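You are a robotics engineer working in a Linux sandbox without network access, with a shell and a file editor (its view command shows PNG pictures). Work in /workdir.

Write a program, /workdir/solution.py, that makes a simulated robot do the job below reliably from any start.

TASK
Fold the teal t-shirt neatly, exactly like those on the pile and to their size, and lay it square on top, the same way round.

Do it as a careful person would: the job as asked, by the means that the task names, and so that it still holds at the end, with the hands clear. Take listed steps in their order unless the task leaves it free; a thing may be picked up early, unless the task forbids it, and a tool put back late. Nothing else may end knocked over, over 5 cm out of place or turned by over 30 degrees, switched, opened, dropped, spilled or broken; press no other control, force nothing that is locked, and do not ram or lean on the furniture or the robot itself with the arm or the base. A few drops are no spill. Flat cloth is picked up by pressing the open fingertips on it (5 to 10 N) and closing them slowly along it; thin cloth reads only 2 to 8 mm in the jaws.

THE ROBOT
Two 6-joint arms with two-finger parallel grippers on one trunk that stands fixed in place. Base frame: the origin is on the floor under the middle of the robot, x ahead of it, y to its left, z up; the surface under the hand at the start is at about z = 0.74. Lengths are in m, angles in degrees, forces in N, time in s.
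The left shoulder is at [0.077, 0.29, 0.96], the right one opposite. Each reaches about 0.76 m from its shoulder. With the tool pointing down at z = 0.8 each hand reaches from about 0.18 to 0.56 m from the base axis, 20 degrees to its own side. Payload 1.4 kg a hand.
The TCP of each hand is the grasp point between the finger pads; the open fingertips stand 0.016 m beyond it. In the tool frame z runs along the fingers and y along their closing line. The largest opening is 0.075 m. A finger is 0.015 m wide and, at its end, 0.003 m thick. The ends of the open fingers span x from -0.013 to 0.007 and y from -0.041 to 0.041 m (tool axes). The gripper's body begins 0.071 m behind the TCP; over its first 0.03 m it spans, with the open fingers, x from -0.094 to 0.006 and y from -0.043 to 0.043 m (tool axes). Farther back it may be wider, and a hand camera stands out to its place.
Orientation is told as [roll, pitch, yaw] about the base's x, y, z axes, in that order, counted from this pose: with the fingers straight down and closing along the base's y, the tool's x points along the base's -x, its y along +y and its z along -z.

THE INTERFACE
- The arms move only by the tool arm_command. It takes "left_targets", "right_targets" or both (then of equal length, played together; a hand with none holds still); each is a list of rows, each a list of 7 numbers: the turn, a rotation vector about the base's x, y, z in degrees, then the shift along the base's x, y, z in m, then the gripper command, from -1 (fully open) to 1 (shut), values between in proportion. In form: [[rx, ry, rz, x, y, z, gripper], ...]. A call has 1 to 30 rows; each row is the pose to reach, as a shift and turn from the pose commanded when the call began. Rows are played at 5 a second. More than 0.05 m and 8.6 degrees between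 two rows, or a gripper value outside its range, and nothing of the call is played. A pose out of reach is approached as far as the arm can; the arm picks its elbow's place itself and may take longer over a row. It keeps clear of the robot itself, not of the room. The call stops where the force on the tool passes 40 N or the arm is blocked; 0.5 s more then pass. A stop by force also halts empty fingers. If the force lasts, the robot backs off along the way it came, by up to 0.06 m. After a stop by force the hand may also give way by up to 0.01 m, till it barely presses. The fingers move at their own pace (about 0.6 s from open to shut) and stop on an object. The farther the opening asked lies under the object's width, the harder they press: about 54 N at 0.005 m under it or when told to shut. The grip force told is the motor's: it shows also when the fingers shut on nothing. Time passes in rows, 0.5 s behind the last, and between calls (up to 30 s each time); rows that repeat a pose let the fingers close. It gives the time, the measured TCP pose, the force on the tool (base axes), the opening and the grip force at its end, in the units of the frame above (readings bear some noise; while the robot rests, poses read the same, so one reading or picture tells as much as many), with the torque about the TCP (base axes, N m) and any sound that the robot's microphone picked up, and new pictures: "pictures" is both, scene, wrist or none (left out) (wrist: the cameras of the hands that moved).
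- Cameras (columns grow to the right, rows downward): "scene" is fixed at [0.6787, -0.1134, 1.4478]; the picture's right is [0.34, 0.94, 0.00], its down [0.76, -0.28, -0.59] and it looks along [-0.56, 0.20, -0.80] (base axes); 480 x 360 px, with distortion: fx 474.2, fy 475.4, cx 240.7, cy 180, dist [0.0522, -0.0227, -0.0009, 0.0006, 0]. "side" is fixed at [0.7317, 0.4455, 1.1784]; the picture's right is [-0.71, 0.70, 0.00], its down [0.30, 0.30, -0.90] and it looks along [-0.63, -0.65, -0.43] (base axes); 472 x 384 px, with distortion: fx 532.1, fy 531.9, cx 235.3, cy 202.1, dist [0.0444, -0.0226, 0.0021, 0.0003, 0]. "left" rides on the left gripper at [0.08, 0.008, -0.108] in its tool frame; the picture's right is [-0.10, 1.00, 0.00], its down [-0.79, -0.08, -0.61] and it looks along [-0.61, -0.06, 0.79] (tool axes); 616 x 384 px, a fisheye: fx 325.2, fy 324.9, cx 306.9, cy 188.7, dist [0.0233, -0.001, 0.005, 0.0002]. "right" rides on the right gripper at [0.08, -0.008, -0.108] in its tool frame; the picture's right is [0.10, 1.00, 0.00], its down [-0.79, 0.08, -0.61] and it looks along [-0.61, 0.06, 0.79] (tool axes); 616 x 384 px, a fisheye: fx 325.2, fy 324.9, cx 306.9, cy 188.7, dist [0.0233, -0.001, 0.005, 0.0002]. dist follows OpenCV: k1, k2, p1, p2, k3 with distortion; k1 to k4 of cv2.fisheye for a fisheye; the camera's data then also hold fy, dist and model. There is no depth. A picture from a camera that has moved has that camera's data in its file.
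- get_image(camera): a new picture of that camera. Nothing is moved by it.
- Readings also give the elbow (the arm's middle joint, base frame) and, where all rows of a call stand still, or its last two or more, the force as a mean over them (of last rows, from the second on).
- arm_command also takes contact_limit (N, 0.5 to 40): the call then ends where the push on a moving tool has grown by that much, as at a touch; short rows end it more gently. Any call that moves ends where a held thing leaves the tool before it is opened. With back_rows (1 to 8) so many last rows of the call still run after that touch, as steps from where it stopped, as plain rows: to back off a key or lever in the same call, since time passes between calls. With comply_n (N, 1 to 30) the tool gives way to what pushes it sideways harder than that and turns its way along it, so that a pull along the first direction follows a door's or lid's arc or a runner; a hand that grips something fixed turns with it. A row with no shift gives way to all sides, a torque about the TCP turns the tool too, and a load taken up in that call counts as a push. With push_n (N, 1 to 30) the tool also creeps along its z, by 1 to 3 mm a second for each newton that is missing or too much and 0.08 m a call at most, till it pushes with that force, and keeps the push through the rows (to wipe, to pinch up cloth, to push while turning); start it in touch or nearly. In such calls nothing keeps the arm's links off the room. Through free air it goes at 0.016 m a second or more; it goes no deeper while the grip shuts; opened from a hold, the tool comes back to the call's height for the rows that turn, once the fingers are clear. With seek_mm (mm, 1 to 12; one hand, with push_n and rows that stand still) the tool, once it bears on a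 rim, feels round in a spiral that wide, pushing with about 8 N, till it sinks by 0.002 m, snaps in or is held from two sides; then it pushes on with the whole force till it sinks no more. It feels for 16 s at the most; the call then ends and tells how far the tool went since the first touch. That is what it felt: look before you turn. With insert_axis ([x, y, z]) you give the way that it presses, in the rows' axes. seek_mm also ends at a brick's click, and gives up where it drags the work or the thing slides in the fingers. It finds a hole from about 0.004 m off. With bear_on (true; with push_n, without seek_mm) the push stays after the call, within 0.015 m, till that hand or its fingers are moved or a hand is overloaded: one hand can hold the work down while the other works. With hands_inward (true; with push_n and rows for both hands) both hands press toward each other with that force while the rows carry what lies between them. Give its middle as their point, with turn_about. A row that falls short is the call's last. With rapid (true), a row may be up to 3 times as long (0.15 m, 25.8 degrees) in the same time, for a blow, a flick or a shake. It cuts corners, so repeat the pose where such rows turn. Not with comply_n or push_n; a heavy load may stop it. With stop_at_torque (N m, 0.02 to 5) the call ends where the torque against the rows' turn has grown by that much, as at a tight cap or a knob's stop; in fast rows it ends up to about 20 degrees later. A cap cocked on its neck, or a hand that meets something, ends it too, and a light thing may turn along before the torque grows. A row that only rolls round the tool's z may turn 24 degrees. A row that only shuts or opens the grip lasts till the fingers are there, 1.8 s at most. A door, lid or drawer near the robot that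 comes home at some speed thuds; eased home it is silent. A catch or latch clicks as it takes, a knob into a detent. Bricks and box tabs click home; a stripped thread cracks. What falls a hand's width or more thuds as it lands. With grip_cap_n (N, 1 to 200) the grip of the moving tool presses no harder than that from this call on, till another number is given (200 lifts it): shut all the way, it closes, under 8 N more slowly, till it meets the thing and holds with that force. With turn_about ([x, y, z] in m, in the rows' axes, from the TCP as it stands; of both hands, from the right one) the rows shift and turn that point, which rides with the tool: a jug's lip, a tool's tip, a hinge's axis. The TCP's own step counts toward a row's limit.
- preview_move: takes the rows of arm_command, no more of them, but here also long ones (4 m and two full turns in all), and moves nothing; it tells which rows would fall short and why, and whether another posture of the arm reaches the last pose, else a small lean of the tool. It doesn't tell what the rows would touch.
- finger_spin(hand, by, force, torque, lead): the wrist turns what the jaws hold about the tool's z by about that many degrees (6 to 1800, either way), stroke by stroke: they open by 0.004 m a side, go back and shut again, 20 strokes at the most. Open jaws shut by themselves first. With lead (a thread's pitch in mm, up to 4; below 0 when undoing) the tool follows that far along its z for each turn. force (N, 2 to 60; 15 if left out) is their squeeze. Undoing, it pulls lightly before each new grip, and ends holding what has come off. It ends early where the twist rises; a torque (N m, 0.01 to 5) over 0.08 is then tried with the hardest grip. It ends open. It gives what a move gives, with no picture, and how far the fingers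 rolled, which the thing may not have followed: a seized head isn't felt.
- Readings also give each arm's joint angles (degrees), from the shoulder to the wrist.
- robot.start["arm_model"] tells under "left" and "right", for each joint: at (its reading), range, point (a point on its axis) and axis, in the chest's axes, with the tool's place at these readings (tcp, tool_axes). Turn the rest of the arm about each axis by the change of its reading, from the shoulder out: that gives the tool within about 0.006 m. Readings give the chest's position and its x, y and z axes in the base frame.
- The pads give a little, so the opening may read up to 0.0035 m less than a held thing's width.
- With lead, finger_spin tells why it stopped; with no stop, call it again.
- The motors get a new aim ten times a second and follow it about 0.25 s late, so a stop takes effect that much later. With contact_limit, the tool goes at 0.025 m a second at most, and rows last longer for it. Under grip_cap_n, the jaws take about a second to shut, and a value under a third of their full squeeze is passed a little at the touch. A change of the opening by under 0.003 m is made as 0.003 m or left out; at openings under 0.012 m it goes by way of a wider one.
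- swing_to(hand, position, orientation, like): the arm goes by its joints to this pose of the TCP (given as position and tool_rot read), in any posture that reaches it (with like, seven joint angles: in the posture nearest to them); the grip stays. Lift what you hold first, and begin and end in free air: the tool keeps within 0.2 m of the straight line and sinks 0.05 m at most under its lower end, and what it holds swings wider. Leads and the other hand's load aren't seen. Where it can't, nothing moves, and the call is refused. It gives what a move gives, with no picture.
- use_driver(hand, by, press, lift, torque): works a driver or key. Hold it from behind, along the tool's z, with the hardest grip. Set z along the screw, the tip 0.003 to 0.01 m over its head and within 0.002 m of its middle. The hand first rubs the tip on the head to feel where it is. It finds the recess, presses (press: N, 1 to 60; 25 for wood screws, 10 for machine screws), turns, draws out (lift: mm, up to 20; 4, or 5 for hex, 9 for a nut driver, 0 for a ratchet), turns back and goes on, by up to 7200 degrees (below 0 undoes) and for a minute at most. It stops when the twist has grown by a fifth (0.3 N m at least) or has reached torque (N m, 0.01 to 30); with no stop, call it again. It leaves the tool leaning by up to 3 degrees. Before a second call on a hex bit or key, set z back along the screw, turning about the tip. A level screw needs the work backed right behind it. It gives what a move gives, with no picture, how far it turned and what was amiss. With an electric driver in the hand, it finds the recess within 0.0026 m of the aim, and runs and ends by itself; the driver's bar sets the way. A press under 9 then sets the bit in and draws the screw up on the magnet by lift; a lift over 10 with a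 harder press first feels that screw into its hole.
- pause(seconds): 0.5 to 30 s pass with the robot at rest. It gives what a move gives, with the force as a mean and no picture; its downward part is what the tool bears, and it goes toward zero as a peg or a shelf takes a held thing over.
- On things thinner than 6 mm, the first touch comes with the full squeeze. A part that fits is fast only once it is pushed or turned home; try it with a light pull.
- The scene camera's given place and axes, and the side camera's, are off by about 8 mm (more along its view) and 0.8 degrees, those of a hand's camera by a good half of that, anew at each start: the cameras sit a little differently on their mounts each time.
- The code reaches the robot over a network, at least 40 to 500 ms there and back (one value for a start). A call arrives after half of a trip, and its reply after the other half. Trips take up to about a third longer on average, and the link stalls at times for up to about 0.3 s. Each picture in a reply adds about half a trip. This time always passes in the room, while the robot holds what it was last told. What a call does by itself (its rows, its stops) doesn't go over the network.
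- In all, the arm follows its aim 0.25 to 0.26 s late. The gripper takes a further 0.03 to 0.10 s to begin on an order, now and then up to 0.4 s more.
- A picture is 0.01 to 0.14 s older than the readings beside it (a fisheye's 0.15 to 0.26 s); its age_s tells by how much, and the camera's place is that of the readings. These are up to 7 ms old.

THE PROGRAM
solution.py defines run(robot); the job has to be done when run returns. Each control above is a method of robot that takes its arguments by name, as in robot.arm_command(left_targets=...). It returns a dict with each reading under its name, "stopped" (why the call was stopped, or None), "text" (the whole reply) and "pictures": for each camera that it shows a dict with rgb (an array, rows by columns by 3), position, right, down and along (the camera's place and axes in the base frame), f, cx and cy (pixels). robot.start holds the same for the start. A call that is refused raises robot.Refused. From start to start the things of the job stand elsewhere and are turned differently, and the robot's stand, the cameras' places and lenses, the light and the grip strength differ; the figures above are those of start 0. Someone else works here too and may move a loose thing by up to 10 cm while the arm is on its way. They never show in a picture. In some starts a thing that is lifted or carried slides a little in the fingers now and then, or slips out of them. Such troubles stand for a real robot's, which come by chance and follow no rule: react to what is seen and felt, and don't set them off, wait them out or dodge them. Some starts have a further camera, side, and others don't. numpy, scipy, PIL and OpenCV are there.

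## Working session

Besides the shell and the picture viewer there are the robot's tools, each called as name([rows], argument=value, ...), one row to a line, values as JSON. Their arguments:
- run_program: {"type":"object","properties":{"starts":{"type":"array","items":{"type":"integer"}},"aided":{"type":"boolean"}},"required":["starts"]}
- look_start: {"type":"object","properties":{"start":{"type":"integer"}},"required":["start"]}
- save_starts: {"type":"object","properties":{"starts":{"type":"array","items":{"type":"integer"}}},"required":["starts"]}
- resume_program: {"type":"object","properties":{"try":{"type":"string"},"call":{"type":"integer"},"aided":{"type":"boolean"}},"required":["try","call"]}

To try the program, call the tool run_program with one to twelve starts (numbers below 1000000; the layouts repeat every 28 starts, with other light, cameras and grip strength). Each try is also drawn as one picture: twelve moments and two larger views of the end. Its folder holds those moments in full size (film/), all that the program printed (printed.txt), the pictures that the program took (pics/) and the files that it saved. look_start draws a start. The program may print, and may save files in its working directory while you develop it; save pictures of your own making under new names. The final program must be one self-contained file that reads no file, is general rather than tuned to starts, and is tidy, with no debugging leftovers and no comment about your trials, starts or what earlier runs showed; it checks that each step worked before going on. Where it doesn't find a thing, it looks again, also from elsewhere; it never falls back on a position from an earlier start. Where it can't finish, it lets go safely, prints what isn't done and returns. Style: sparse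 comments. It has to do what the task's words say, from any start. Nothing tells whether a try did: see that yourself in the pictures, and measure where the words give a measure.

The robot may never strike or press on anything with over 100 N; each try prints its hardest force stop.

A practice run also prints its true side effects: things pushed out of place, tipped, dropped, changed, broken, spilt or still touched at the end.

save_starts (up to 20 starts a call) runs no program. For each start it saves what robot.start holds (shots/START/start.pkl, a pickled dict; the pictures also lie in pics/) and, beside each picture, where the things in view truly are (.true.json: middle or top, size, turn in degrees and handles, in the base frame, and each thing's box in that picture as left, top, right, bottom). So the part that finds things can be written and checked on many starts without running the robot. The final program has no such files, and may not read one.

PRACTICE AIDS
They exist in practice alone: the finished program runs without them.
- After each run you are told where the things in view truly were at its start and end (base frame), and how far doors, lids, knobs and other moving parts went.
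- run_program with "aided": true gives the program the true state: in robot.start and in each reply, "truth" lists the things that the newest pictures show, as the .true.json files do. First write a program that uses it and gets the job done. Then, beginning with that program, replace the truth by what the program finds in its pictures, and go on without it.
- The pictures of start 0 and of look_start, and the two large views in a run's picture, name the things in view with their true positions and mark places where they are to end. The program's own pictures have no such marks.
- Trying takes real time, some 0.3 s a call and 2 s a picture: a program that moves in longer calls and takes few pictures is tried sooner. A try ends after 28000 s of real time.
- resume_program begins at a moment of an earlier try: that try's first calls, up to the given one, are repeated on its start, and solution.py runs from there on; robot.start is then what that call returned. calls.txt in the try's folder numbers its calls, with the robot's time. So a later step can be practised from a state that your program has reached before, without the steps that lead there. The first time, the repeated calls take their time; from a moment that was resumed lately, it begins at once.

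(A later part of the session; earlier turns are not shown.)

```bash
cd /workdir; sed -n 1,420p solution.py
```

```text
"""Fold the teal t-shirt like those on the pile and lay it on top of them."""
import functools
import itertools

import cv2
import numpy as np
from scipy.optimize import least_squares
from scipy.spatial.transform import Rotation

HANDS = ("left", "right")
SIDE = {"left": 1, "right": -1}
UP = np.array([0.0, 0.0, 1.0])
TOOL_DOWN = np.diag([-1.0, 1.0, -1.0])
TABLE = 0.74
CLOTH = TABLE + 0.002
TIP = 0.016
FULL_OPENING = 0.075
JOINTS = [0, 1, 3, 4, 5, 6]
JOINT_STIFFNESS = np.array([80.0, 80.0, 80.0, 10.0, 10.0, 10.0])

# The shirt's left half: u runs from the hem to the collar, v to the left.
HALF_PATTERN = np.array([[0, .1665], [.260, .165], [.245, .2045], [.332, .2585], [.342, .253],
                         [.397, .153], [.429, .074], [.443, .052], [.431, .033], [.427, 0]])
PATTERN = np.vstack([HALF_PATTERN, HALF_PATTERN[-2::-1] * [1, -1]])
SHOULDER, NECK = 0.421, 0.427
FOLDED = np.array([0.206, 0.178])  # such a shirt's usual folded size


class Unfinished(Exception):
    pass


class OutOfReach(Unfinished):
    pass


# ---------------------------------------------------------------- geometry

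def turn(vector):
    return Rotation.from_rotvec(vector).as_matrix()


def turn_vector(matrix):
    return Rotation.from_matrix(matrix).as_rotvec()


def orientation(roll, pitch, yaw):
    return Rotation.from_euler("xyz", [roll, pitch, yaw], degrees=True).as_matrix() @ TOOL_DOWN


def wrap(angle):
    return (angle + np.pi) % (2 * np.pi) - np.pi


def nearest_edge(points, polygon):
    """Signed distance to a clockwise polygon (outside positive) and the outward normal there."""
    step = np.roll(polygon, -1, 0) - polygon
    rel = points[:, None] - polygon
    along = np.clip((rel * step).sum(2) / (step * step).sum(1), 0, 1)
    off = rel - along[..., None] * step
    beside = (rel[..., 1] < 0) != (rel[..., 1] < step[:, 1])
    ahead = (rel[..., 1] * step[:, 0] - rel[..., 0] * step[:, 1]) * step[:, 1] > 0
    inside = (beside & ahead).sum(1) % 2 == 1
    k = np.linalg.norm(off, axis=2).argmin(1)
    off, step = off[np.arange(len(points)), k], step[k]
    normal = np.c_[-step[:, 1], step[:, 0]] / np.linalg.norm(step, axis=1)[:, None]
    return np.linalg.norm(off, axis=1) * np.where(inside, -1, 1), normal


def box(length, width):
    return np.array([[0, width / 2], [length, width / 2], [length, -width / 2], [0, -width / 2]])


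class Frame:
    """A place and heading on the table."""

    def __init__(self, x, y, angle):
        self.origin, self.angle = np.array([x, y, 0.0]), angle
        self.axes = turn(angle * UP)

    def at(self, u, v, z=TABLE):
        return self.origin + self.axes @ [u, v, z]

    def world(self, local):
        return np.asarray(local) @ self.axes[:2, :2].T + self.origin[:2]

    def local(self, points):
        return (np.asarray(points)[..., :2] - self.origin[:2]) @ self.axes[:2, :2]

    def grid(self, u, v, z):
        u, v = np.meshgrid(u, v, indexing="ij")
        return np.dstack([self.world(np.dstack([u, v])), np.full_like(u, z)])

    def moved(self, u, v, angle=0.0):
        return Frame(*self.at(u, v)[:2], self.angle + angle)

    def tool(self, yaw=0.0, lean=0.0, roll=0.0):
        """Tool orientation in degrees: lean is about the closing line, roll about the finger's width."""
        return self.axes @ orientation(roll, -lean, yaw)

    def gap(self, other, points):
        return np.linalg.norm(self.world(points) - other.world(points), axis=1).max()


# ---------------------------------------------------------------- arms

class Arm:
    """Kinematics of one arm, as its motors read and as it truly stands."""

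    # Joint offsets, shift of the base, turn and shift of the camera on its mount.
    SPREAD = np.array([.012, .02, .02, .05, .04, .05] + [.015] * 3 + [.008] * 3 + [.004] * 3)

    def __init__(self, start, hand):
        model, chest = start["arm_model"][hand], np.array(start["chest position"])
        self.hand = hand
        self.home = np.radians(model["at"])[JOINTS]
        self.range = np.radians(model["range"])[JOINTS] + [0.035, -0.035]
        self.range[2, 0] = np.radians(38)  # a straighter elbow upsets the arm
        self.points = np.array(model["point"])[JOINTS] + chest
        self.axes = np.array(model["axis"], float)[JOINTS]
        self.axes /= np.linalg.norm(self.axes, axis=1)[:, None]
        self.tcp = np.array(model["tcp"]) + chest
        self.tool = Rotation.from_matrix(np.array(model["tool_axes"]).T).as_matrix()
        self.errors = np.zeros(15)
        picture = start["pictures"][hand]
        position, axes = self.forward(self.joints(start))[:2]
        self.mount = axes.T @ (picture["position"] - position), axes.T @ picture_axes(picture)

    def joints(self, reply):
        return np.radians(reply[self.hand + "_joint angles"])[JOINTS]

    def forward(self, q):
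        """TCP, tool axes and Jacobian for joint angles."""
        axes, shift, points, directions = np.eye(3), np.zeros(3), [], []
        for point, axis, step in zip(self.points, self.axes, turn(self.axes * (q - self.home)[:, None])):
            points.append(axes @ point + shift)
            directions.append(axes @ axis)
            shift, axes = shift + axes @ (point - step @ point), axes @ step
        tcp = axes @ self.tcp + shift
        return tcp, axes @ self.tool, np.vstack([np.cross(directions, tcp - points).T, np.transpose(directions)])

    def true_pose(self, q, errors=None):
        errors = self.errors if errors is None else errors
        position, axes, _ = self.forward(q + errors[:6])
        return position + errors[6:9], axes

    def true_mount(self, errors):
        return self.mount[0] + errors[12:15], turn(errors[9:12]) @ self.mount[1]

    def camera(self, q, errors=None):
        errors = self.errors if errors is None else errors
        position, axes = self.true_pose(q, errors)
        shift, tilt = self.true_mount(errors)
        return position + axes @ shift, axes @ tilt

    def solve(self, position, axes, q=None):
        """Joint readings at which the tool truly has this pose, and the miss in place and turn; the turn yields first."""
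        if q is None:
            out = position - self.points[0]
            q = np.array([np.arctan2(out[1], out[0]) * self.axes[0, 2], 0.4, 1.7, 0.7, np.pi / 2, 0])
        for i in range(30):
            here, facing, jacobian = self.forward(q + self.errors[:6])
            miss = np.r_[position - here - self.errors[6:9], turn_vector(axes @ facing.T)]
            weight = np.repeat([1, 0.2 if i < 14 else 0.04], 3)
            if np.linalg.norm(weight * miss) < 1e-4:
                break
            jacobian = jacobian * weight[:, None]
            pull = jacobian.T @ (weight * miss)
            jacobian[:, np.where(pull > 0, q >= self.range[:, 1], q <= self.range[:, 0])] = 0
            step = np.linalg.solve(jacobian.T @ jacobian + 5e-5 * np.eye(6), jacobian.T @ (weight * miss))
            q = np.clip(q + step * 0.4 / max(0.4, np.abs(step).max()), *self.range.T)
        return q, np.linalg.norm(miss[:3]), np.linalg.norm(miss[3:])

    def one_row(self, start, end):
        (here, before, _), (there, after, _) = self.forward(start), self.forward(end)
        return np.linalg.norm(there - here) < 0.0495 and np.linalg.norm(turn_vector(after @ before.T)) < np.radians(8.3)

    def reaches(self, position, axes):
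        return max(self.solve(position, axes)[1:]) < 0.005


# ---------------------------------------------------------------- pictures

def picture_axes(picture):
    return Rotation.from_matrix(np.array([picture[k] for k in ("right", "down", "along")]).T).as_matrix()


class View:
    """A hand camera's picture with the camera's true pose."""

    def __init__(self, reply, arm):
        picture = reply["pictures"][arm.hand]
        self.arm, self.q, self.rgb = arm, arm.joints(reply), picture["rgb"]
        self.focal = np.array([picture["f"], picture["fy"]])
        self.centre = np.array([picture["cx"], picture["cy"]])
        self.lens = np.r_[np.asarray(picture["dist"])[::-1], 1]
        r, g, b = np.moveaxis(cv2.GaussianBlur(self.rgb.astype(np.float32), (0, 0), 0.8), 2, 0)
        self.teal = (g - r > 0.16 * (g + r) + 3) & (g > 0.85 * b)
        self.grey, self.warmth = (r + g + b) / 3, (r - b) / (r + b + 1)
        self.wood = (self.warmth > 0.07) & (r > g) & (r > 45)
        self.wood_warmth, bright = (np.percentile(kind[self.wood], 75) if self.wood.any() else 1 for kind in (self.warmth, r))
        self.bare = self.wood & (self.warmth > 0.6 * self.wood_warmth) & (r > 0.45 * bright)
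        self.rim = self.rays(self.rim_pixels())

    @property
    def position(self):
        return self.arm.camera(self.q)[0]

    @property
    def axes(self):
        return self.arm.camera(self.q)[1]

    def rays(self, pixels):
        m = (pixels - self.centre) / self.focal
        radius = np.linalg.norm(m, axis=1) + 1e-12
        angle = radius
        for _ in range(6):
            angle = radius / np.polyval(self.lens, angle ** 2)
        return np.c_[m * (np.sin(angle) / radius)[:, None], np.cos(angle)]

    def pixels(self, local):
        radius = np.linalg.norm(local[..., :2], axis=-1) + 1e-12
        angle = np.arctan2(radius, local[..., 2])
        return local[..., :2] * (angle * np.polyval(self.lens, angle ** 2) / radius)[..., None] * self.focal + self.centre

    def sample(self, image, points):
        """An image's values at a grid of points in the room; 0 out of sight."""
        pixels = self.pixels((points - self.position) @ self.axes).astype(np.float32)
        return cv2.remap(image.astype(np.float32), pixels[..., 0], pixels[..., 1], cv2.INTER_LINEAR)

    def rim_at(self, z):
        """Where the rays along the cloth's rim meet a level, and the way there from the camera."""
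        rays = self.rim @ self.axes.T
        rays = rays[rays[:, 2] < -0.2]
        way = rays * (z - self.position[2]) / rays[:, 2:]
        return self.position + way, way

    def rim_pixels(self):
        """Sub-pixel points where teal cloth borders on the wooden table."""
        mask = cv2.morphologyEx(self.teal.astype(np.uint8), cv2.MORPH_OPEN, np.ones((3, 3), np.uint8))
        contours = [c[:, 0] for c in cv2.findContours(mask, cv2.RETR_EXTERNAL, cv2.CHAIN_APPROX_NONE)[0] if len(c) > 60]
        if not contours:
            return np.zeros((0, 2))
        points = np.vstack(contours)[::3]
        soft = cv2.GaussianBlur(mask.astype(np.float32), (0, 0), 2.0)
        outward = -np.stack([cv2.Sobel(soft, cv2.CV_32F, *d)[points[:, 1], points[:, 0]] for d in ((1, 0), (0, 1))], 1)
        outward /= np.linalg.norm(outward, axis=1)[:, None] + 1e-9
        steps = np.arange(-3, 6.01, 0.5)
        lines = (points[:, None] + steps[:, None] * outward[:, None]).astype(np.float32)

        def across(image):
            return cv2.remap(image.astype(np.float32), lines[..., 0], lines[..., 1], cv2.INTER_LINEAR)

        good = (across(self.wood)[:, -4:].min(1) > 0.5) & (across(self.teal)[:, 0] > 0.5)
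        red = across(cv2.GaussianBlur(self.rgb[..., 0].astype(np.float32), (0, 0), 0.6))
        low, high = red[:, :3].mean(1, keepdims=True), red[:, -4:].mean(1, keepdims=True)
        edge = steps[-1] + 0.25 - 0.5 * np.clip((red - low) / np.maximum(high - low, 10), 0, 1).sum(1)
        return (points + edge[:, None] * outward)[good]

    def fingertips(self):
        """Pairs of an open fingertip's place in the tool frame and the ray on which it is seen."""
        light = cv2.GaussianBlur(self.rgb.max(2).astype(np.float32), (0, 0), 0.7)
        found = []
        for y in (-0.040, 0.040):
            tip = np.array([0.0045, y, TIP])
            column, row = self.pixels((tip - self.arm.mount[0]) @ self.arm.mount[1]).astype(int) - 40
            window = light[row:row + 90, column:column + 80]
            dark, behind = np.percentile(window, 5), np.percentile(window[:10], 30)
            labels = cv2.connectedComponents((window < (dark + behind) / 2).astype(np.uint8))[1]
            rows, columns = np.nonzero(labels == np.bincount(labels[-1][labels[-1] > 0], minlength=2).argmax())
            if behind > 2 * dark and len(rows) and rows.min() > 3:
                pixel = [columns[rows <= rows.min() + 2].mean() + column, rows.min() + row - 0.5]
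                found.append((tip, self.rays(np.array([pixel]))[0]))
        return found


def table_grid(step, z):
    return Frame(0, 0, 0).grid(np.arange(0, 1, step), np.arange(-0.85, 0.85, step), z)


def covered(grid, polygon, margin=0.0):
    return nearest_edge(grid[..., :2].reshape(-1, 2), polygon)[0].reshape(grid.shape[:-1]) < margin


class Cover:
    """A map of one level: 1 where the views show teal cloth, -1 where the table, 0 where neither."""

    STEP = 0.006

    def __init__(self, views, z, leave_out=None):
        self.grid = table_grid(self.STEP, z)
        teal, bare = (sum(v.sample(getattr(v, kind), self.grid) for v in views) for kind in ("teal", "bare"))
        self.cloth = (teal - bare) / np.maximum(teal + bare, 1)
        if leave_out is not None:
            self.cloth[covered(self.grid, leave_out, 0.02) & (self.cloth > 0)] = 0

    def find(self, polygon, degrees):
        """The frame in which a polygon best covers cloth with bare table round it, and a score up to 1."""
        size, middle = 57, (polygon.min(0) + polygon.max(0)) / 2
        cloth, best = np.pad(self.cloth, size).astype(np.float32), (None, -np.inf)
        for angle in np.radians(degrees):
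            corners = Frame(0, 0, angle).world(polygon - middle) / self.STEP + size
            inside = cv2.fillPoly(np.zeros((2 * size + 1,) * 2, np.uint8), [np.int32(corners[:, ::-1].round())], 1)
            kernel = 2.0 * inside - cv2.dilate(inside, cv2.getStructuringElement(cv2.MORPH_ELLIPSE, (11, 11)))
            scores = cv2.matchTemplate(cloth, kernel.astype(np.float32), cv2.TM_CCORR) / np.abs(kernel).sum()
            i, j = np.unravel_index(scores.argmax(), scores.shape)
            if scores[i, j] > best[1]:
                best = Frame(*self.grid[i, j, :2], angle).moved(*-middle), scores[i, j]
        return best

    def misfit(self, polygon):
        """The area of bare table inside a polygon and of cloth round it."""
        off = nearest_edge(self.grid[..., :2].reshape(-1, 2), polygon)[0].reshape(self.cloth.shape)
        wrong = (off < -0.01) & (self.cloth < -0.5) | (off > 0.01) & (off < 0.2) & (self.cloth > 0.5)
        return wrong.sum() * self.STEP ** 2


def rims(views, z, leave_out=None):
    points, way = (np.concatenate(part) for part in zip(*(v.rim_at(z) for v in views)))
    keep = slice(None) if leave_out is None else ~covered(points, leave_out, 0.015)
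    return points[keep], way[keep]


def fit_shape(rim, outline, frame, sizes=(), slack=(), thickness=0.0, top_only=False):
    """Fits a frame and the sizes of outline(*sizes) to rim points; None if there are too few."""
    points, way = rim
    off, outward = nearest_edge(frame.local(points), outline(*sizes))
    near = np.abs(off) < 0.05
    across = (outward * (way @ frame.axes)[:, :2]).sum(1)
    if top_only:
        near &= across > 0.03
    points, noise = points[near], (0.001 + 0.004 * np.linalg.norm(way, axis=1) + thickness * np.abs(across / way[:, 2]))[near]
    if len(points) < 40:
        return None

    def misses(x):
        off = nearest_edge(Frame(*x[:3]).local(points), outline(*x[3:]))[0]
        return np.r_[off / noise, (x[3:] - sizes) / slack]

    x, play = np.r_[frame.origin[:2], frame.angle, sizes], np.r_[1, 1, 1, 7 * np.array(slack)]
    bounds = x - play, x + play
    for scale in (5, 1.5):
        x = least_squares(misses, x, bounds=bounds, loss="cauchy", f_scale=scale, x_scale=0.01, max_nfev=25).x
    return Frame(*x[:3]), x[3:]


# ---------------------------------------------------------------- calibration on the flat shirt

def camera_over_shirt(view, shirt):
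    """The camera's pose in the shirt's frame from the outline alone, with its weight; None if too little fits."""
    position, axes = shirt.axes.T @ (view.position - shirt.origin), shirt.axes.T @ view.axes
    prior, drift = np.diag([1 / .06 ** 2] * 3 + [1 / .04 ** 2] * 3), np.zeros(6)
    for scale in np.r_[np.geomspace(0.04, 0.003, 14), [0.003] * 4]:
        rays = view.rim @ axes.T
        rays = rays[rays[:, 2] < -0.15]
        if len(rays) < 50:
            return None
        reach = (CLOTH - position[2]) / rays[:, 2]
        off, normal = nearest_edge((position + rays * reach[:, None])[:, :2], PATTERN)
        slope = np.c_[normal, -(normal * rays[:, :2]).sum(1) / rays[:, 2]]
        gain = 1 / (reach * np.linalg.norm(slope, axis=1))
        jacobian = np.c_[np.cross(rays, slope) * reach[:, None], slope] * gain[:, None]
        off = off * gain
        weight = 1 / (1 + (off / scale) ** 2) ** 2 / scale ** 2
        information = jacobian.T @ (jacobian * weight[:, None])
        step = -np.linalg.solve(information + prior, jacobian.T @ (off * weight) + prior @ drift)
        position, axes, drift = position + step[3:], turn(step[:3]) @ axes, drift + step
    if (np.abs(off) < 0.004).sum() < max(50, 0.35 * len(off)):
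        return None
    spread = np.linalg.inv(information + 0.01 * prior) + np.diag([.003 ** 2] * 3 + [.001 ** 2] * 3)
    return position, axes, np.linalg.cholesky(np.linalg.inv(spread)).T


def calibrate(arms, views, shirt):
    """Fits both arms' errors and the shirt's frame to the views; None if they disagree."""
    sightings = [(view, pose) for view in views if (pose := camera_over_shirt(view, shirt))]
    tips = [(view.arm.hand, *pair) for view in views for pair in view.fingertips()]

    def misses(x):
        errors, frame = dict(zip(HANDS, x[:30].reshape(2, 15))), Frame(*x[30:])
        parts = []
        for view, (position, axes, weight) in sightings:
            here, facing = view.arm.camera(view.q, errors[view.arm.hand])
            turned = turn_vector(frame.axes.T @ facing @ axes.T)
            parts.append(weight @ np.r_[turned, frame.axes.T @ (here - frame.origin) - position])
        mounts = {hand: arms[hand].true_mount(errors[hand]) for hand in HANDS}
        for hand, tip, ray in tips:
            parts.append(np.cross(mounts[hand][1] @ ray, tip - mounts[hand][0]) / 0.001)
        return np.concatenate(parts + [errors[hand] / Arm.SPREAD for hand in HANDS])

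    x = np.r_[np.zeros(30), shirt.origin[:2], shirt.angle]
    fit = least_squares(misses, x, loss="soft_l1", f_scale=2.0, x_scale=0.01, max_nfev=15)
    errors = np.linalg.norm(fit.fun[:6 * len(sightings)].reshape(-1, 6), axis=1)
    agreeing = [view.arm.hand for (view, _), error in zip(sightings, errors) if error < 6]
    if min(agreeing.count(hand) for hand in HANDS) < 3 or (errors > 15).sum() > 1:
        return None
    for hand, errors in zip(HANDS, fit.x[:30].reshape(2, 15)):
        arms[hand].errors = errors
    return Frame(*fit.x[30:])


# ---------------------------------------------------------------- motion

class Aim:
    """Where the middle between the fingertips is to be, with the opening and the downward press."""

    # Balls round the camera and the gripper's corners: place from the fingertips, radius.
    BULGES = np.array([[.08, 0, -.124, .035]] + [[x, y, -.087, .012] for x in (-.094, .006) for y in (-.043, .043)])

    WRIST = np.array([[0, 0, -back, .045] for back in (.05, .08, .12, .16, .2)])
    STAND = np.array([0.17, 0.86])  # x and z of the front edge of the robot's own stand

    def __init__(self, tip, axes, opening=FULL_OPENING, press=0.0):
        self.tip, self.axes, self.opening, self.press = np.asarray(tip, float), axes, opening, press

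    @property
    def tcp(self):
        return self.tip - TIP * self.axes[:, 2]

    @property
```

```bash
cd /workdir; sed -n 420,830p solution.py
```

```text
    @property
    def underside(self):
        return self.tip[2] + (self.BULGES[:, :3] @ self.axes[2] - self.BULGES[:, 3]).min()

    @property
    def clears_stand(self):
        balls = np.vstack([self.BULGES, self.WRIST])
        beyond = np.maximum((self.tip + balls[:, :3] @ self.axes.T)[:, ::2] - self.STAND, 0)
        return (np.linalg.norm(beyond, axis=1) > balls[:, 3]).all()

    def but(self, shift=0.0, **changes):
        aim = Aim(**{**vars(self), **changes})
        aim.tip = aim.tip + shift
        return aim

    def tilted(self, axis, degrees):
        return self.but(axes=turn(np.radians(degrees) * axis) @ self.axes)

    def rows_to(self, other, pace):
        return max(np.linalg.norm(other.tcp - self.tcp) / pace,
                   np.degrees(np.linalg.norm(turn_vector(other.axes @ self.axes.T))) / max(7.5, 150 * pace) + abs(other.press - self.press) / 3.5)

    def toward(self, other, t):
        axes = turn(t * turn_vector(other.axes @ self.axes.T)) @ self.axes
        return Aim(self.tip + t * (other.tip - self.tip), axes,
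                   self.opening + t * (other.opening - self.opening), self.press + t * (other.press - self.press))


class Robot:
    """Moves the hands to true poses and keeps track of what they were last told."""

    LEEWAY = sorted(((lean, spin) for lean in range(0, 67, 3) for spin in range(-45, 46, 15)),
                    key=lambda pair: pair[0] + abs(pair[1]))

    def __init__(self, robot):
        self.robot, self.reply = robot, robot.start
        self.arms = {hand: Arm(robot.start, hand) for hand in HANDS}
        self.told = {hand: arm.joints(robot.start) for hand, arm in self.arms.items()}
        self.aims = {hand: self.pose(hand, self.told[hand]) for hand in HANDS}

    def pose(self, hand, q, opening=FULL_OPENING):
        position, axes = self.arms[hand].true_pose(q)
        return Aim(position + TIP * axes[:, 2], axes, opening)

    def where(self, hand):
        return self.pose(hand, self.arms[hand].joints(self.reply), self.opening(hand))

    def opening(self, hand):
        return self.reply[hand + "_gripper_width"]

    def holds(self, hand):
        return self.opening(hand) > 0.001

    def refresh(self, hand, q=None):
        """Renews the hand's aim from joint angles that stand for its command."""
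        self.told[hand] = self.told[hand] if q is None else q
        self.aims[hand] = self.pose(hand, self.told[hand], self.aims[hand].opening)

    def reaches(self, hand, aim, floor=TABLE):
        return aim.underside > floor and self.arms[hand].reaches(aim.tcp, aim.axes)

    def stretched(self, hand, aim, floor=TABLE):
        """The aim, leaned away from the shoulder and spun no more than it takes to reach it; None if in vain."""
        hinge = np.cross(aim.tip - self.arms[hand].points[0], UP)
        for lean, spin in self.LEEWAY:
            trial = aim.tilted(aim.axes[:, 2], spin).tilted(hinge / np.linalg.norm(hinge), lean)
            if self.reaches(hand, trial, floor):
                return trial
        return None

    def near(self, hand, aim):
        """A pose in free air that the hand reaches, as like the aim as can be."""
        rest = resting(hand).but(opening=aim.opening)
        return next(filter(None, (self.stretched(hand, aim.toward(rest, t)) for t in (0, 0.15, 0.3, 0.6))), rest)

    def steps(self, legs, pace):
        """Cuts legs, each {hand: aim} with an optional least number of rows, into rows of {hand: (joint angles, aim)}."""
        hands = [hand for hand in HANDS if any(hand in leg for leg in legs)]
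        rows = [{hand: (self.told[hand], self.aims[hand]) for hand in hands}]
        for leg in legs:
            ends = {hand: (aim, leg.get(hand, aim)) for hand, (_, aim) in rows[-1].items()}
            count = int(np.ceil(max(leg.get("rows", 1), *(a.rows_to(b, pace) for a, b in ends.values()))))
            for i in range(1, count + 1):
                rows.append({})
                for hand, (start, goal) in ends.items():
                    arm, aim = self.arms[hand], start.toward(goal, i / count)
                    q, miss, _ = arm.solve(aim.tcp, aim.axes, rows[-2][hand][0])
                    rows[-1][hand] = q - aim.press * arm.forward(q)[2][2] / JOINT_STIFFNESS, aim
                    if i == count and miss > 0.02:
                        raise Unfinished(f"the {hand} hand cannot reach {goal.tip.round(2)}")
        return rows

    def targets(self, rows):
        targets = {}
        for hand in rows[0]:
            origin, axes, _ = self.arms[hand].forward(self.told[hand])
            targets[hand + "_targets"] = lines = []
            for q, aim in (row[hand] for row in rows):
                position, facing, _ = self.arms[hand].forward(q)
                grip = np.clip(1 - 2 * aim.opening / FULL_OPENING, -1, 1)
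                lines.append([*np.degrees(turn_vector(facing @ axes.T)).tolist(), *(position - origin).tolist(), float(grip)])
        return targets

    def play(self, rows, **options):
        """Plays the rows after the first, splitting any that are too long; False if the robot stopped or fell short."""
        queue, rows = rows[:0:-1], rows[:1]
        while queue:
            last, row = rows[-1], queue[-1]
            if all(self.arms[hand].one_row(last[hand][0], row[hand][0]) for hand in row):
                rows.append(queue.pop())
            else:
                queue.append({h: ((last[h][0] + row[h][0]) / 2, last[h][1].toward(row[h][1], 0.5)) for h in row})
        for part in np.array_split(rows[1:], (len(rows) + 28) // 30):
            self.reply = self.robot.arm_command(**self.targets(part), **options)
            failed = self.reply["stopped"] or "out of reach" in self.reply["text"]
            for hand in part[-1]:
                self.told[hand], self.aims[hand] = part[-1][hand]
                if failed:
                    self.refresh(hand, self.arms[hand].joints(self.reply))
            if failed:
                return False
        return True

    def move(self, *legs, pace=0.04, **options):
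        return self.play(self.steps(legs, pace), **options)

    def travel(self, aims):
        """Brings hands to their aims and any other that is open to rest; a hand in the other's way goes first."""
        first = min(HANDS, key=lambda hand: (hand in aims, SIDE[hand] * self.aims[hand].tip[1]))
        if first not in aims and self.aims[first].opening > 0.01 and np.linalg.norm(self.aims[first].tip - resting(first).tip) > 0.04:
            self.fly({first: resting(first)})
        elif first in aims and SIDE[first] * self.aims[first].tip[1] < 0.03:
            self.fly({first: aims[first]})
        return self.fly(aims)

    def fly(self, aims):
        """Goes through free air by the joints, never below the straight way."""
        rows = [{hand: (self.told[hand], self.aims[hand]) for hand in aims}]
        goals = {hand: self.arms[hand].solve(aim.tcp, aim.axes)[0] for hand, aim in aims.items()}
        count = int(np.ceil(max(2, *(self.aims[hand].rows_to(aim, 0.04) for hand, aim in aims.items()),
                                *(np.abs(q - self.told[hand]).max() / 0.14 for hand, q in goals.items()))))
        for t in np.arange(1, count + 1) / count:
            rows.append({})
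            for hand, aim in aims.items():
                q = self.told[hand] + t * (goals[hand] - self.told[hand])
                pose = self.pose(hand, q, aim.opening)
                pose.tip[2] = max(pose.tip[2], self.aims[hand].toward(aim, t).tip[2])
                rows[-1][hand] = self.arms[hand].solve(pose.tcp, pose.axes, q)[0], pose
        return self.play(rows)

    def views(self, *hands):
        """Lets the hands come to rest in free air and gives their pictures."""
        self.move({**{hand: self.aims[hand] for hand in hands}, "rows": 2}, pictures="wrist")
        for hand in hands:
            if np.linalg.norm(self.where(hand).tip - self.aims[hand].tip) > 0.025:
                self.refresh(hand, self.arms[hand].joints(self.reply))
        return [View(self.reply, self.arms[hand]) for hand in hands]

    def release(self):
        """Lowers whatever the hands hold till it touches down, then opens and lifts them."""
        shut = {hand: aim.but(press=0) for hand, aim in self.aims.items() if aim.opening < 0.01}
        if any(self.holds(hand) for hand in shut):
            self.move({hand: self.near(hand, aim.but(min(TABLE + 0.04 - aim.tip[2], 0) * UP)) for hand, aim in shut.items()}, contact_limit=12)
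        low = {hand: aim.but(opening=FULL_OPENING, press=0) for hand, aim in self.aims.items() if hand in shut or aim.tip[2] < TABLE + 0.07}
        if low:
            self.move({**low, "rows": 3}, {hand: self.near(hand, aim.but(0.1 * UP)) for hand, aim in low.items()})

    def look(self, aims):
        self.travel({hand: self.near(hand, aim) for hand, aim in aims.items()})
        return self.views(*aims)


def resting(hand):
    return Aim([0.32, SIDE[hand] * 0.3, 0.97], TOOL_DOWN)


# ---------------------------------------------------------------- the pile and the table

class Pile:
    """The pile's top shirt: a frame at the middle of its lower fold that points to the collar, its size and height."""

    def __init__(self, frame, size, top, views):
        self.frame, self.size, self.top = frame, size, top
        self.length, self.width = (size + FOLDED) / 2  # the usual size steadies the measured one
        self.ink = ink_map(views, frame, size, top, -0.005)
        self.middle = frame.at(size[0] / 2, 0, top)
        self.outline = frame.world(box(*size))

    def shadow(self, views):
        """The outline of the table's part that the pile hides from these views."""
        corners = [self.outline] + [v.position[:2] + (self.outline - v.position[:2]) * (v.position[2] - TABLE)
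                                    / max(v.position[2] - self.top, 0.05) for v in views]
        return cv2.convexHull(np.vstack(corners).astype(np.float32), clockwise=True)[:, 0].astype(float)

    def find_print(self, views, z):
        """How like the pile's print that on a level over it is, up to 1, and the frame that it gives."""
        found = []
        for angle in np.radians(np.arange(-24, 25, 2)):
            frame = self.frame.moved(self.size[0] / 2, 0, angle).moved(-self.size[0] / 2, 0)
            scores = cv2.matchTemplate(ink_map(views, frame, self.size, z, 0.055), self.ink, cv2.TM_CCOEFF_NORMED)
            shift = np.array(np.unravel_index(scores.argmax(), scores.shape)) * 0.002 - 0.06
            found.append((scores.max(), frame.moved(*shift)))
        return max(found, key=lambda pair: pair[0])


def side_of(point):
    return "left" if point[1] > 0 else "right"


def print_on(view, points):
    """Where white print shows among points on teal cloth."""
    red, cloth = view.sample(view.rgb[..., 0], points), view.sample(view.teal, points) > 0.5
    if not cloth.any():
        return cloth
    return (red > 2 * np.median(red[cloth]) + 15) & (view.sample(view.warmth, points) < 0.7 * view.wood_warmth)


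def ink_map(views, frame, size, z, margin):
    grid = frame.grid(np.arange(-margin, size[0] + margin, 0.002), np.arange(-size[1] / 2 - margin, size[1] / 2 + margin, 0.002), z)
    return cv2.GaussianBlur(np.mean([print_on(view, grid) for view in views], 0).astype(np.float32), (0, 0), 1.5)


def views_over(robot, middle, hand=None):
    """Two views down on a place, from either side of it."""
    hand = hand or side_of(middle)
    out = middle - robot.arms[hand].points[0]
    frame = Frame(*middle[:2], np.arctan2(out[1], out[0]))
    return [robot.look({hand: Aim(frame.at(0, s * 0.02, middle[2] + 0.19), frame.tool(-90 * s, -8))})[0]
            for s in (SIDE[hand], -SIDE[hand])]


def level_of(views, middle):
    """The height at which two views of a place agree best."""
    span = np.arange(-0.07, 0.07, 0.002)

    def likeness(z):
        a, b = (v.sample(v.grey, Frame(*middle[:2], 0).grid(span, span, z)) for v in views)
        both = (a > 0) & (b > 0)
        return np.corrcoef(a[both], b[both])[0, 1] if both.mean() > 0.2 else -1

    return max(np.arange(TABLE + 0.01, TABLE + 0.16, 0.002), key=likeness)


def measure_pile(views, middle, shirt):
    """The pile from two views down on it; None if it does not show."""
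    top = level_of(views, middle)
    frame, score = Cover(views, top - 0.01, shirt).find(box(*FOLDED), np.arange(-90, 90, 4))
    fit = fit_shape(rims(views, top - 0.006), box, frame, FOLDED, (0.003, 0.003), top_only=True)
    if score < 0.5 or fit is None:
        return None
    frame, size = fit
    u, v = np.arange(0.015, size[0] - 0.015, 0.002), np.arange(-0.07, 0.07, 0.002)
    ink = sum(print_on(view, frame.grid(u, v, top)) for view in views).sum(1)
    if ink @ (u - size[0] / 2) > 0:  # the print lies below the collar, toward the fold
        frame = frame.moved(size[0], 0, np.pi)
    return Pile(frame, size, top, views)


def find_pile(robot, views, shirt):
    """Looks for the pile beside the shirt's outline, from farther out each time."""
    for y, yaw in ((0.36, 10), (0.5, 35), (0.2, 0)):
        views += robot.look({hand: Aim([0.28, SIDE[hand] * y, 1.0], orientation(0, 0, SIDE[hand] * yaw)) for hand in HANDS})
        frame, score = Cover(views, TABLE + 0.04, shirt).find(box(*FOLDED), np.arange(-90, 90, 10))
        middle = frame.at(FOLDED[0] / 2, 0, TABLE + 0.06)
        pile = score > 0.35 and measure_pile(views_over(robot, middle), middle, shirt)
        if pile:
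            return pile
    raise Unfinished("the pile was not found")


class Table:
    """How far each place lies inside the table's top."""

    STEP = 0.005

    def __init__(self, views, shirt):
        grid, votes = table_grid(self.STEP, TABLE), 0
        for view in views:
            warm = view.warmth > 0.6 * view.wood_warmth
            kind = np.where(view.teal, 1, np.where(warm, 1, -1) * (view.grey > 70))
            votes = votes + view.sample(kind, grid) / np.linalg.norm(grid - view.position, axis=2) ** 3
        top = cv2.morphologyEx(np.uint8((votes > 0) | covered(grid, shirt)), cv2.MORPH_CLOSE, np.ones((5, 5), np.uint8))
        self.corner, self.depths = grid[0, 0, :2], self.STEP * cv2.distanceTransform(top, cv2.DIST_L2, 3)

    def depth(self, points):
        cells = np.clip(np.round((points - self.corner) / self.STEP).astype(int), 0, np.array(self.depths.shape) - 1)
        return self.depths[cells[..., 0], cells[..., 1]]


# ---------------------------------------------------------------- finding the shirt

# Hand poses for the calibration: x, y on the hand's side, z, lean, twist.
SURVEY = [(.27, .14, .98, 0, 0), (.30, .11, .86, 0, 10), (.40, .27, .90, 0, 0), (.53, .24, .90, 25, 0), (.27, .20, .90, 18, -15)]


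def facing(hand, target, x, y, z, lean, twist):
    """A pose on the hand's own side from which its camera faces a point."""
    tip = np.array([x, SIDE[hand] * y, z])
    out = tip - [0.06, SIDE[hand] * 0.3, z]
    bearing = np.arctan2(out[1], out[0])
    heading = np.arctan2(*(target[:2] - tip[:2])[::-1]) + SIDE[hand] * np.radians(twist)
    heading = bearing + np.clip(wrap(heading - bearing), -1.9, 1.9)
    return Aim(tip, turn(heading * UP) @ TOOL_DOWN).tilted(np.cross(out, UP) / np.linalg.norm(out), lean)


def survey(robot):
    """Finds the flat shirt and calibrates both arms on its outline; gives its frame and the views."""
    views = [View(robot.reply, arm) for arm in robot.arms.values()]
    for y in (0.14, 0.3, 0.2, None):
        shirt, score = Cover(views, CLOTH).find(PATTERN, np.arange(-180, 180, 6))
        if score > 0.5:
            for pose in SURVEY:
                views += robot.look({hand: facing(hand, shirt.at(0.2, 0), *pose) for hand in HANDS})
            shirt = calibrate(robot.arms, views, shirt)
            for hand in HANDS:
                robot.refresh(hand)
            if shirt:
                return shirt, views
        if y:
            views = robot.look({hand: Aim([0.28, SIDE[hand] * y, 1.0], TOOL_DOWN) for hand in HANDS})
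    raise Unfinished("no flat teal t-shirt was found")


def flat():
    return PATTERN


def one_side(low, high):
    return np.vstack([[0, low], [SHOULDER, high], PATTERN[7:]])


def both_sides(start, low, high, collar):
    return np.vstack([[start, low], [SHOULDER, high], PATTERN[7:12] + [0, collar], [SHOULDER, -high], [start, -low]])


# The stages of the fold: outline, its sizes and their slack, the height of the rim.
STAGES = {"flat": (flat, (), (), CLOTH),
          "one side": (one_side, (.093, .093), (.005, .005), CLOTH + .002),
          "strip": (both_sides, (0, .093, .093, 0), (.003, .005, .005, .003), CLOTH + .006),
          "packet": (both_sides, (.22, .09, .09, 0), (.005, .004, .003, .002), CLOTH + .014)}


class Shirt:
    """The shirt as it lies: its stage, the frame of its flat pattern and its outline in that frame."""

    def __init__(self, stage, frame, sizes=()):
        self.stage, self.frame, self.sizes = stage, frame, sizes
        self.shape, self.level = STAGES[stage][0](*sizes), STAGES[stage][3]
        self.outline = frame.world(self.shape)
        self.centre = (self.shape[0, 0] + NECK) / 2
        self.middle = frame.at(self.centre, 0)

    def placed(self, middle, angle):
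        return Shirt(self.stage, Frame(*middle[:2], angle).moved(-self.centre, 0), self.sizes)

    def lies_like(self, other, play):
        return abs(wrap(self.frame.angle - other.frame.angle)) < play and np.linalg.norm(self.middle - other.middle) < 0.05

    def still_there(self, views):
        """False if bare table shows where the shirt should lie."""
        cover = Cover(views, CLOTH)
        bare = (cover.cloth[covered(cover.grid, self.outline, -0.015)] < -0.5).sum() * cover.STEP ** 2
        return bare < 0.001

    def face_up(self, views):
        grid = self.frame.grid(self.centre + np.arange(-0.07, 0.07, 0.002), np.arange(-0.06, 0.06, 0.002), TABLE + 0.025)
        ink = max(print_on(view, grid).mean() for view in views)
        return ink > 0.03


def recognise(views, pile, angle):
    """The stage that fits the views best, and the area that does not fit it."""
    hidden, found = pile.shadow(views), []
    for stage, (outline, sizes, slack, level) in STAGES.items():
        cover = Cover(views, level, hidden)
        frame, score = cover.find(outline(*sizes), np.degrees(angle) + np.arange(-40, 41, 4))
        fit = score > 0.3 and fit_shape(rims(views, level, hidden), outline, frame, sizes, slack, level - CLOTH)
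        if fit:
            shirt = Shirt(stage, *fit)
            found.append((shirt, cover.misfit(shirt.outline)))
    return min(found, key=lambda pair: pair[1], default=(None, np.inf))


def overview(robot, point):
    frame = Frame(*point[:2], 0)
    return robot.look({hand: Aim(frame.at(0, side * 0.19, 0.97), frame.tool(-80 * side)) for hand, side in SIDE.items()})


def locate(robot, pile, expected):
    """Looks at the shirt where it should be, then again over where it is."""
    for ahead in (-0.03, -0.03, -0.12, 0.06, -0.03):
        close = expected.stage == "packet" and ahead == -0.03
        views = views_over(robot, expected.middle + 0.03 * UP) if close else overview(robot, expected.middle + [ahead, 0, 0])
        shirt, misfit = recognise(views, pile, expected.frame.angle)
        if shirt and misfit < 0.006 and np.linalg.norm(shirt.middle - expected.middle) < 0.13 and (close or shirt.stage != "packet"):
            shirt.turned = shirt.stage == "packet" and shirt.face_up(views)
            return shirt
        expected = shirt or expected
    raise Unfinished("the shirt does not lie as any stage of the fold should")


# ---------------------------------------------------------------- making room

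CUFF = np.array([0.325, 0.218])  # where the inner finger presses to pinch a sleeve
HAND_ROOM = box(0.40, 0.52)
NEAREST_PINCH = 0.27  # nearer than this the hands meet the robot's own stand


def strain(robot, table, pile, places, angle, slack=0.0):
    """How far the arms must stretch to fold a shirt with its hem at each place; infinite without room for it."""
    def at(points):
```

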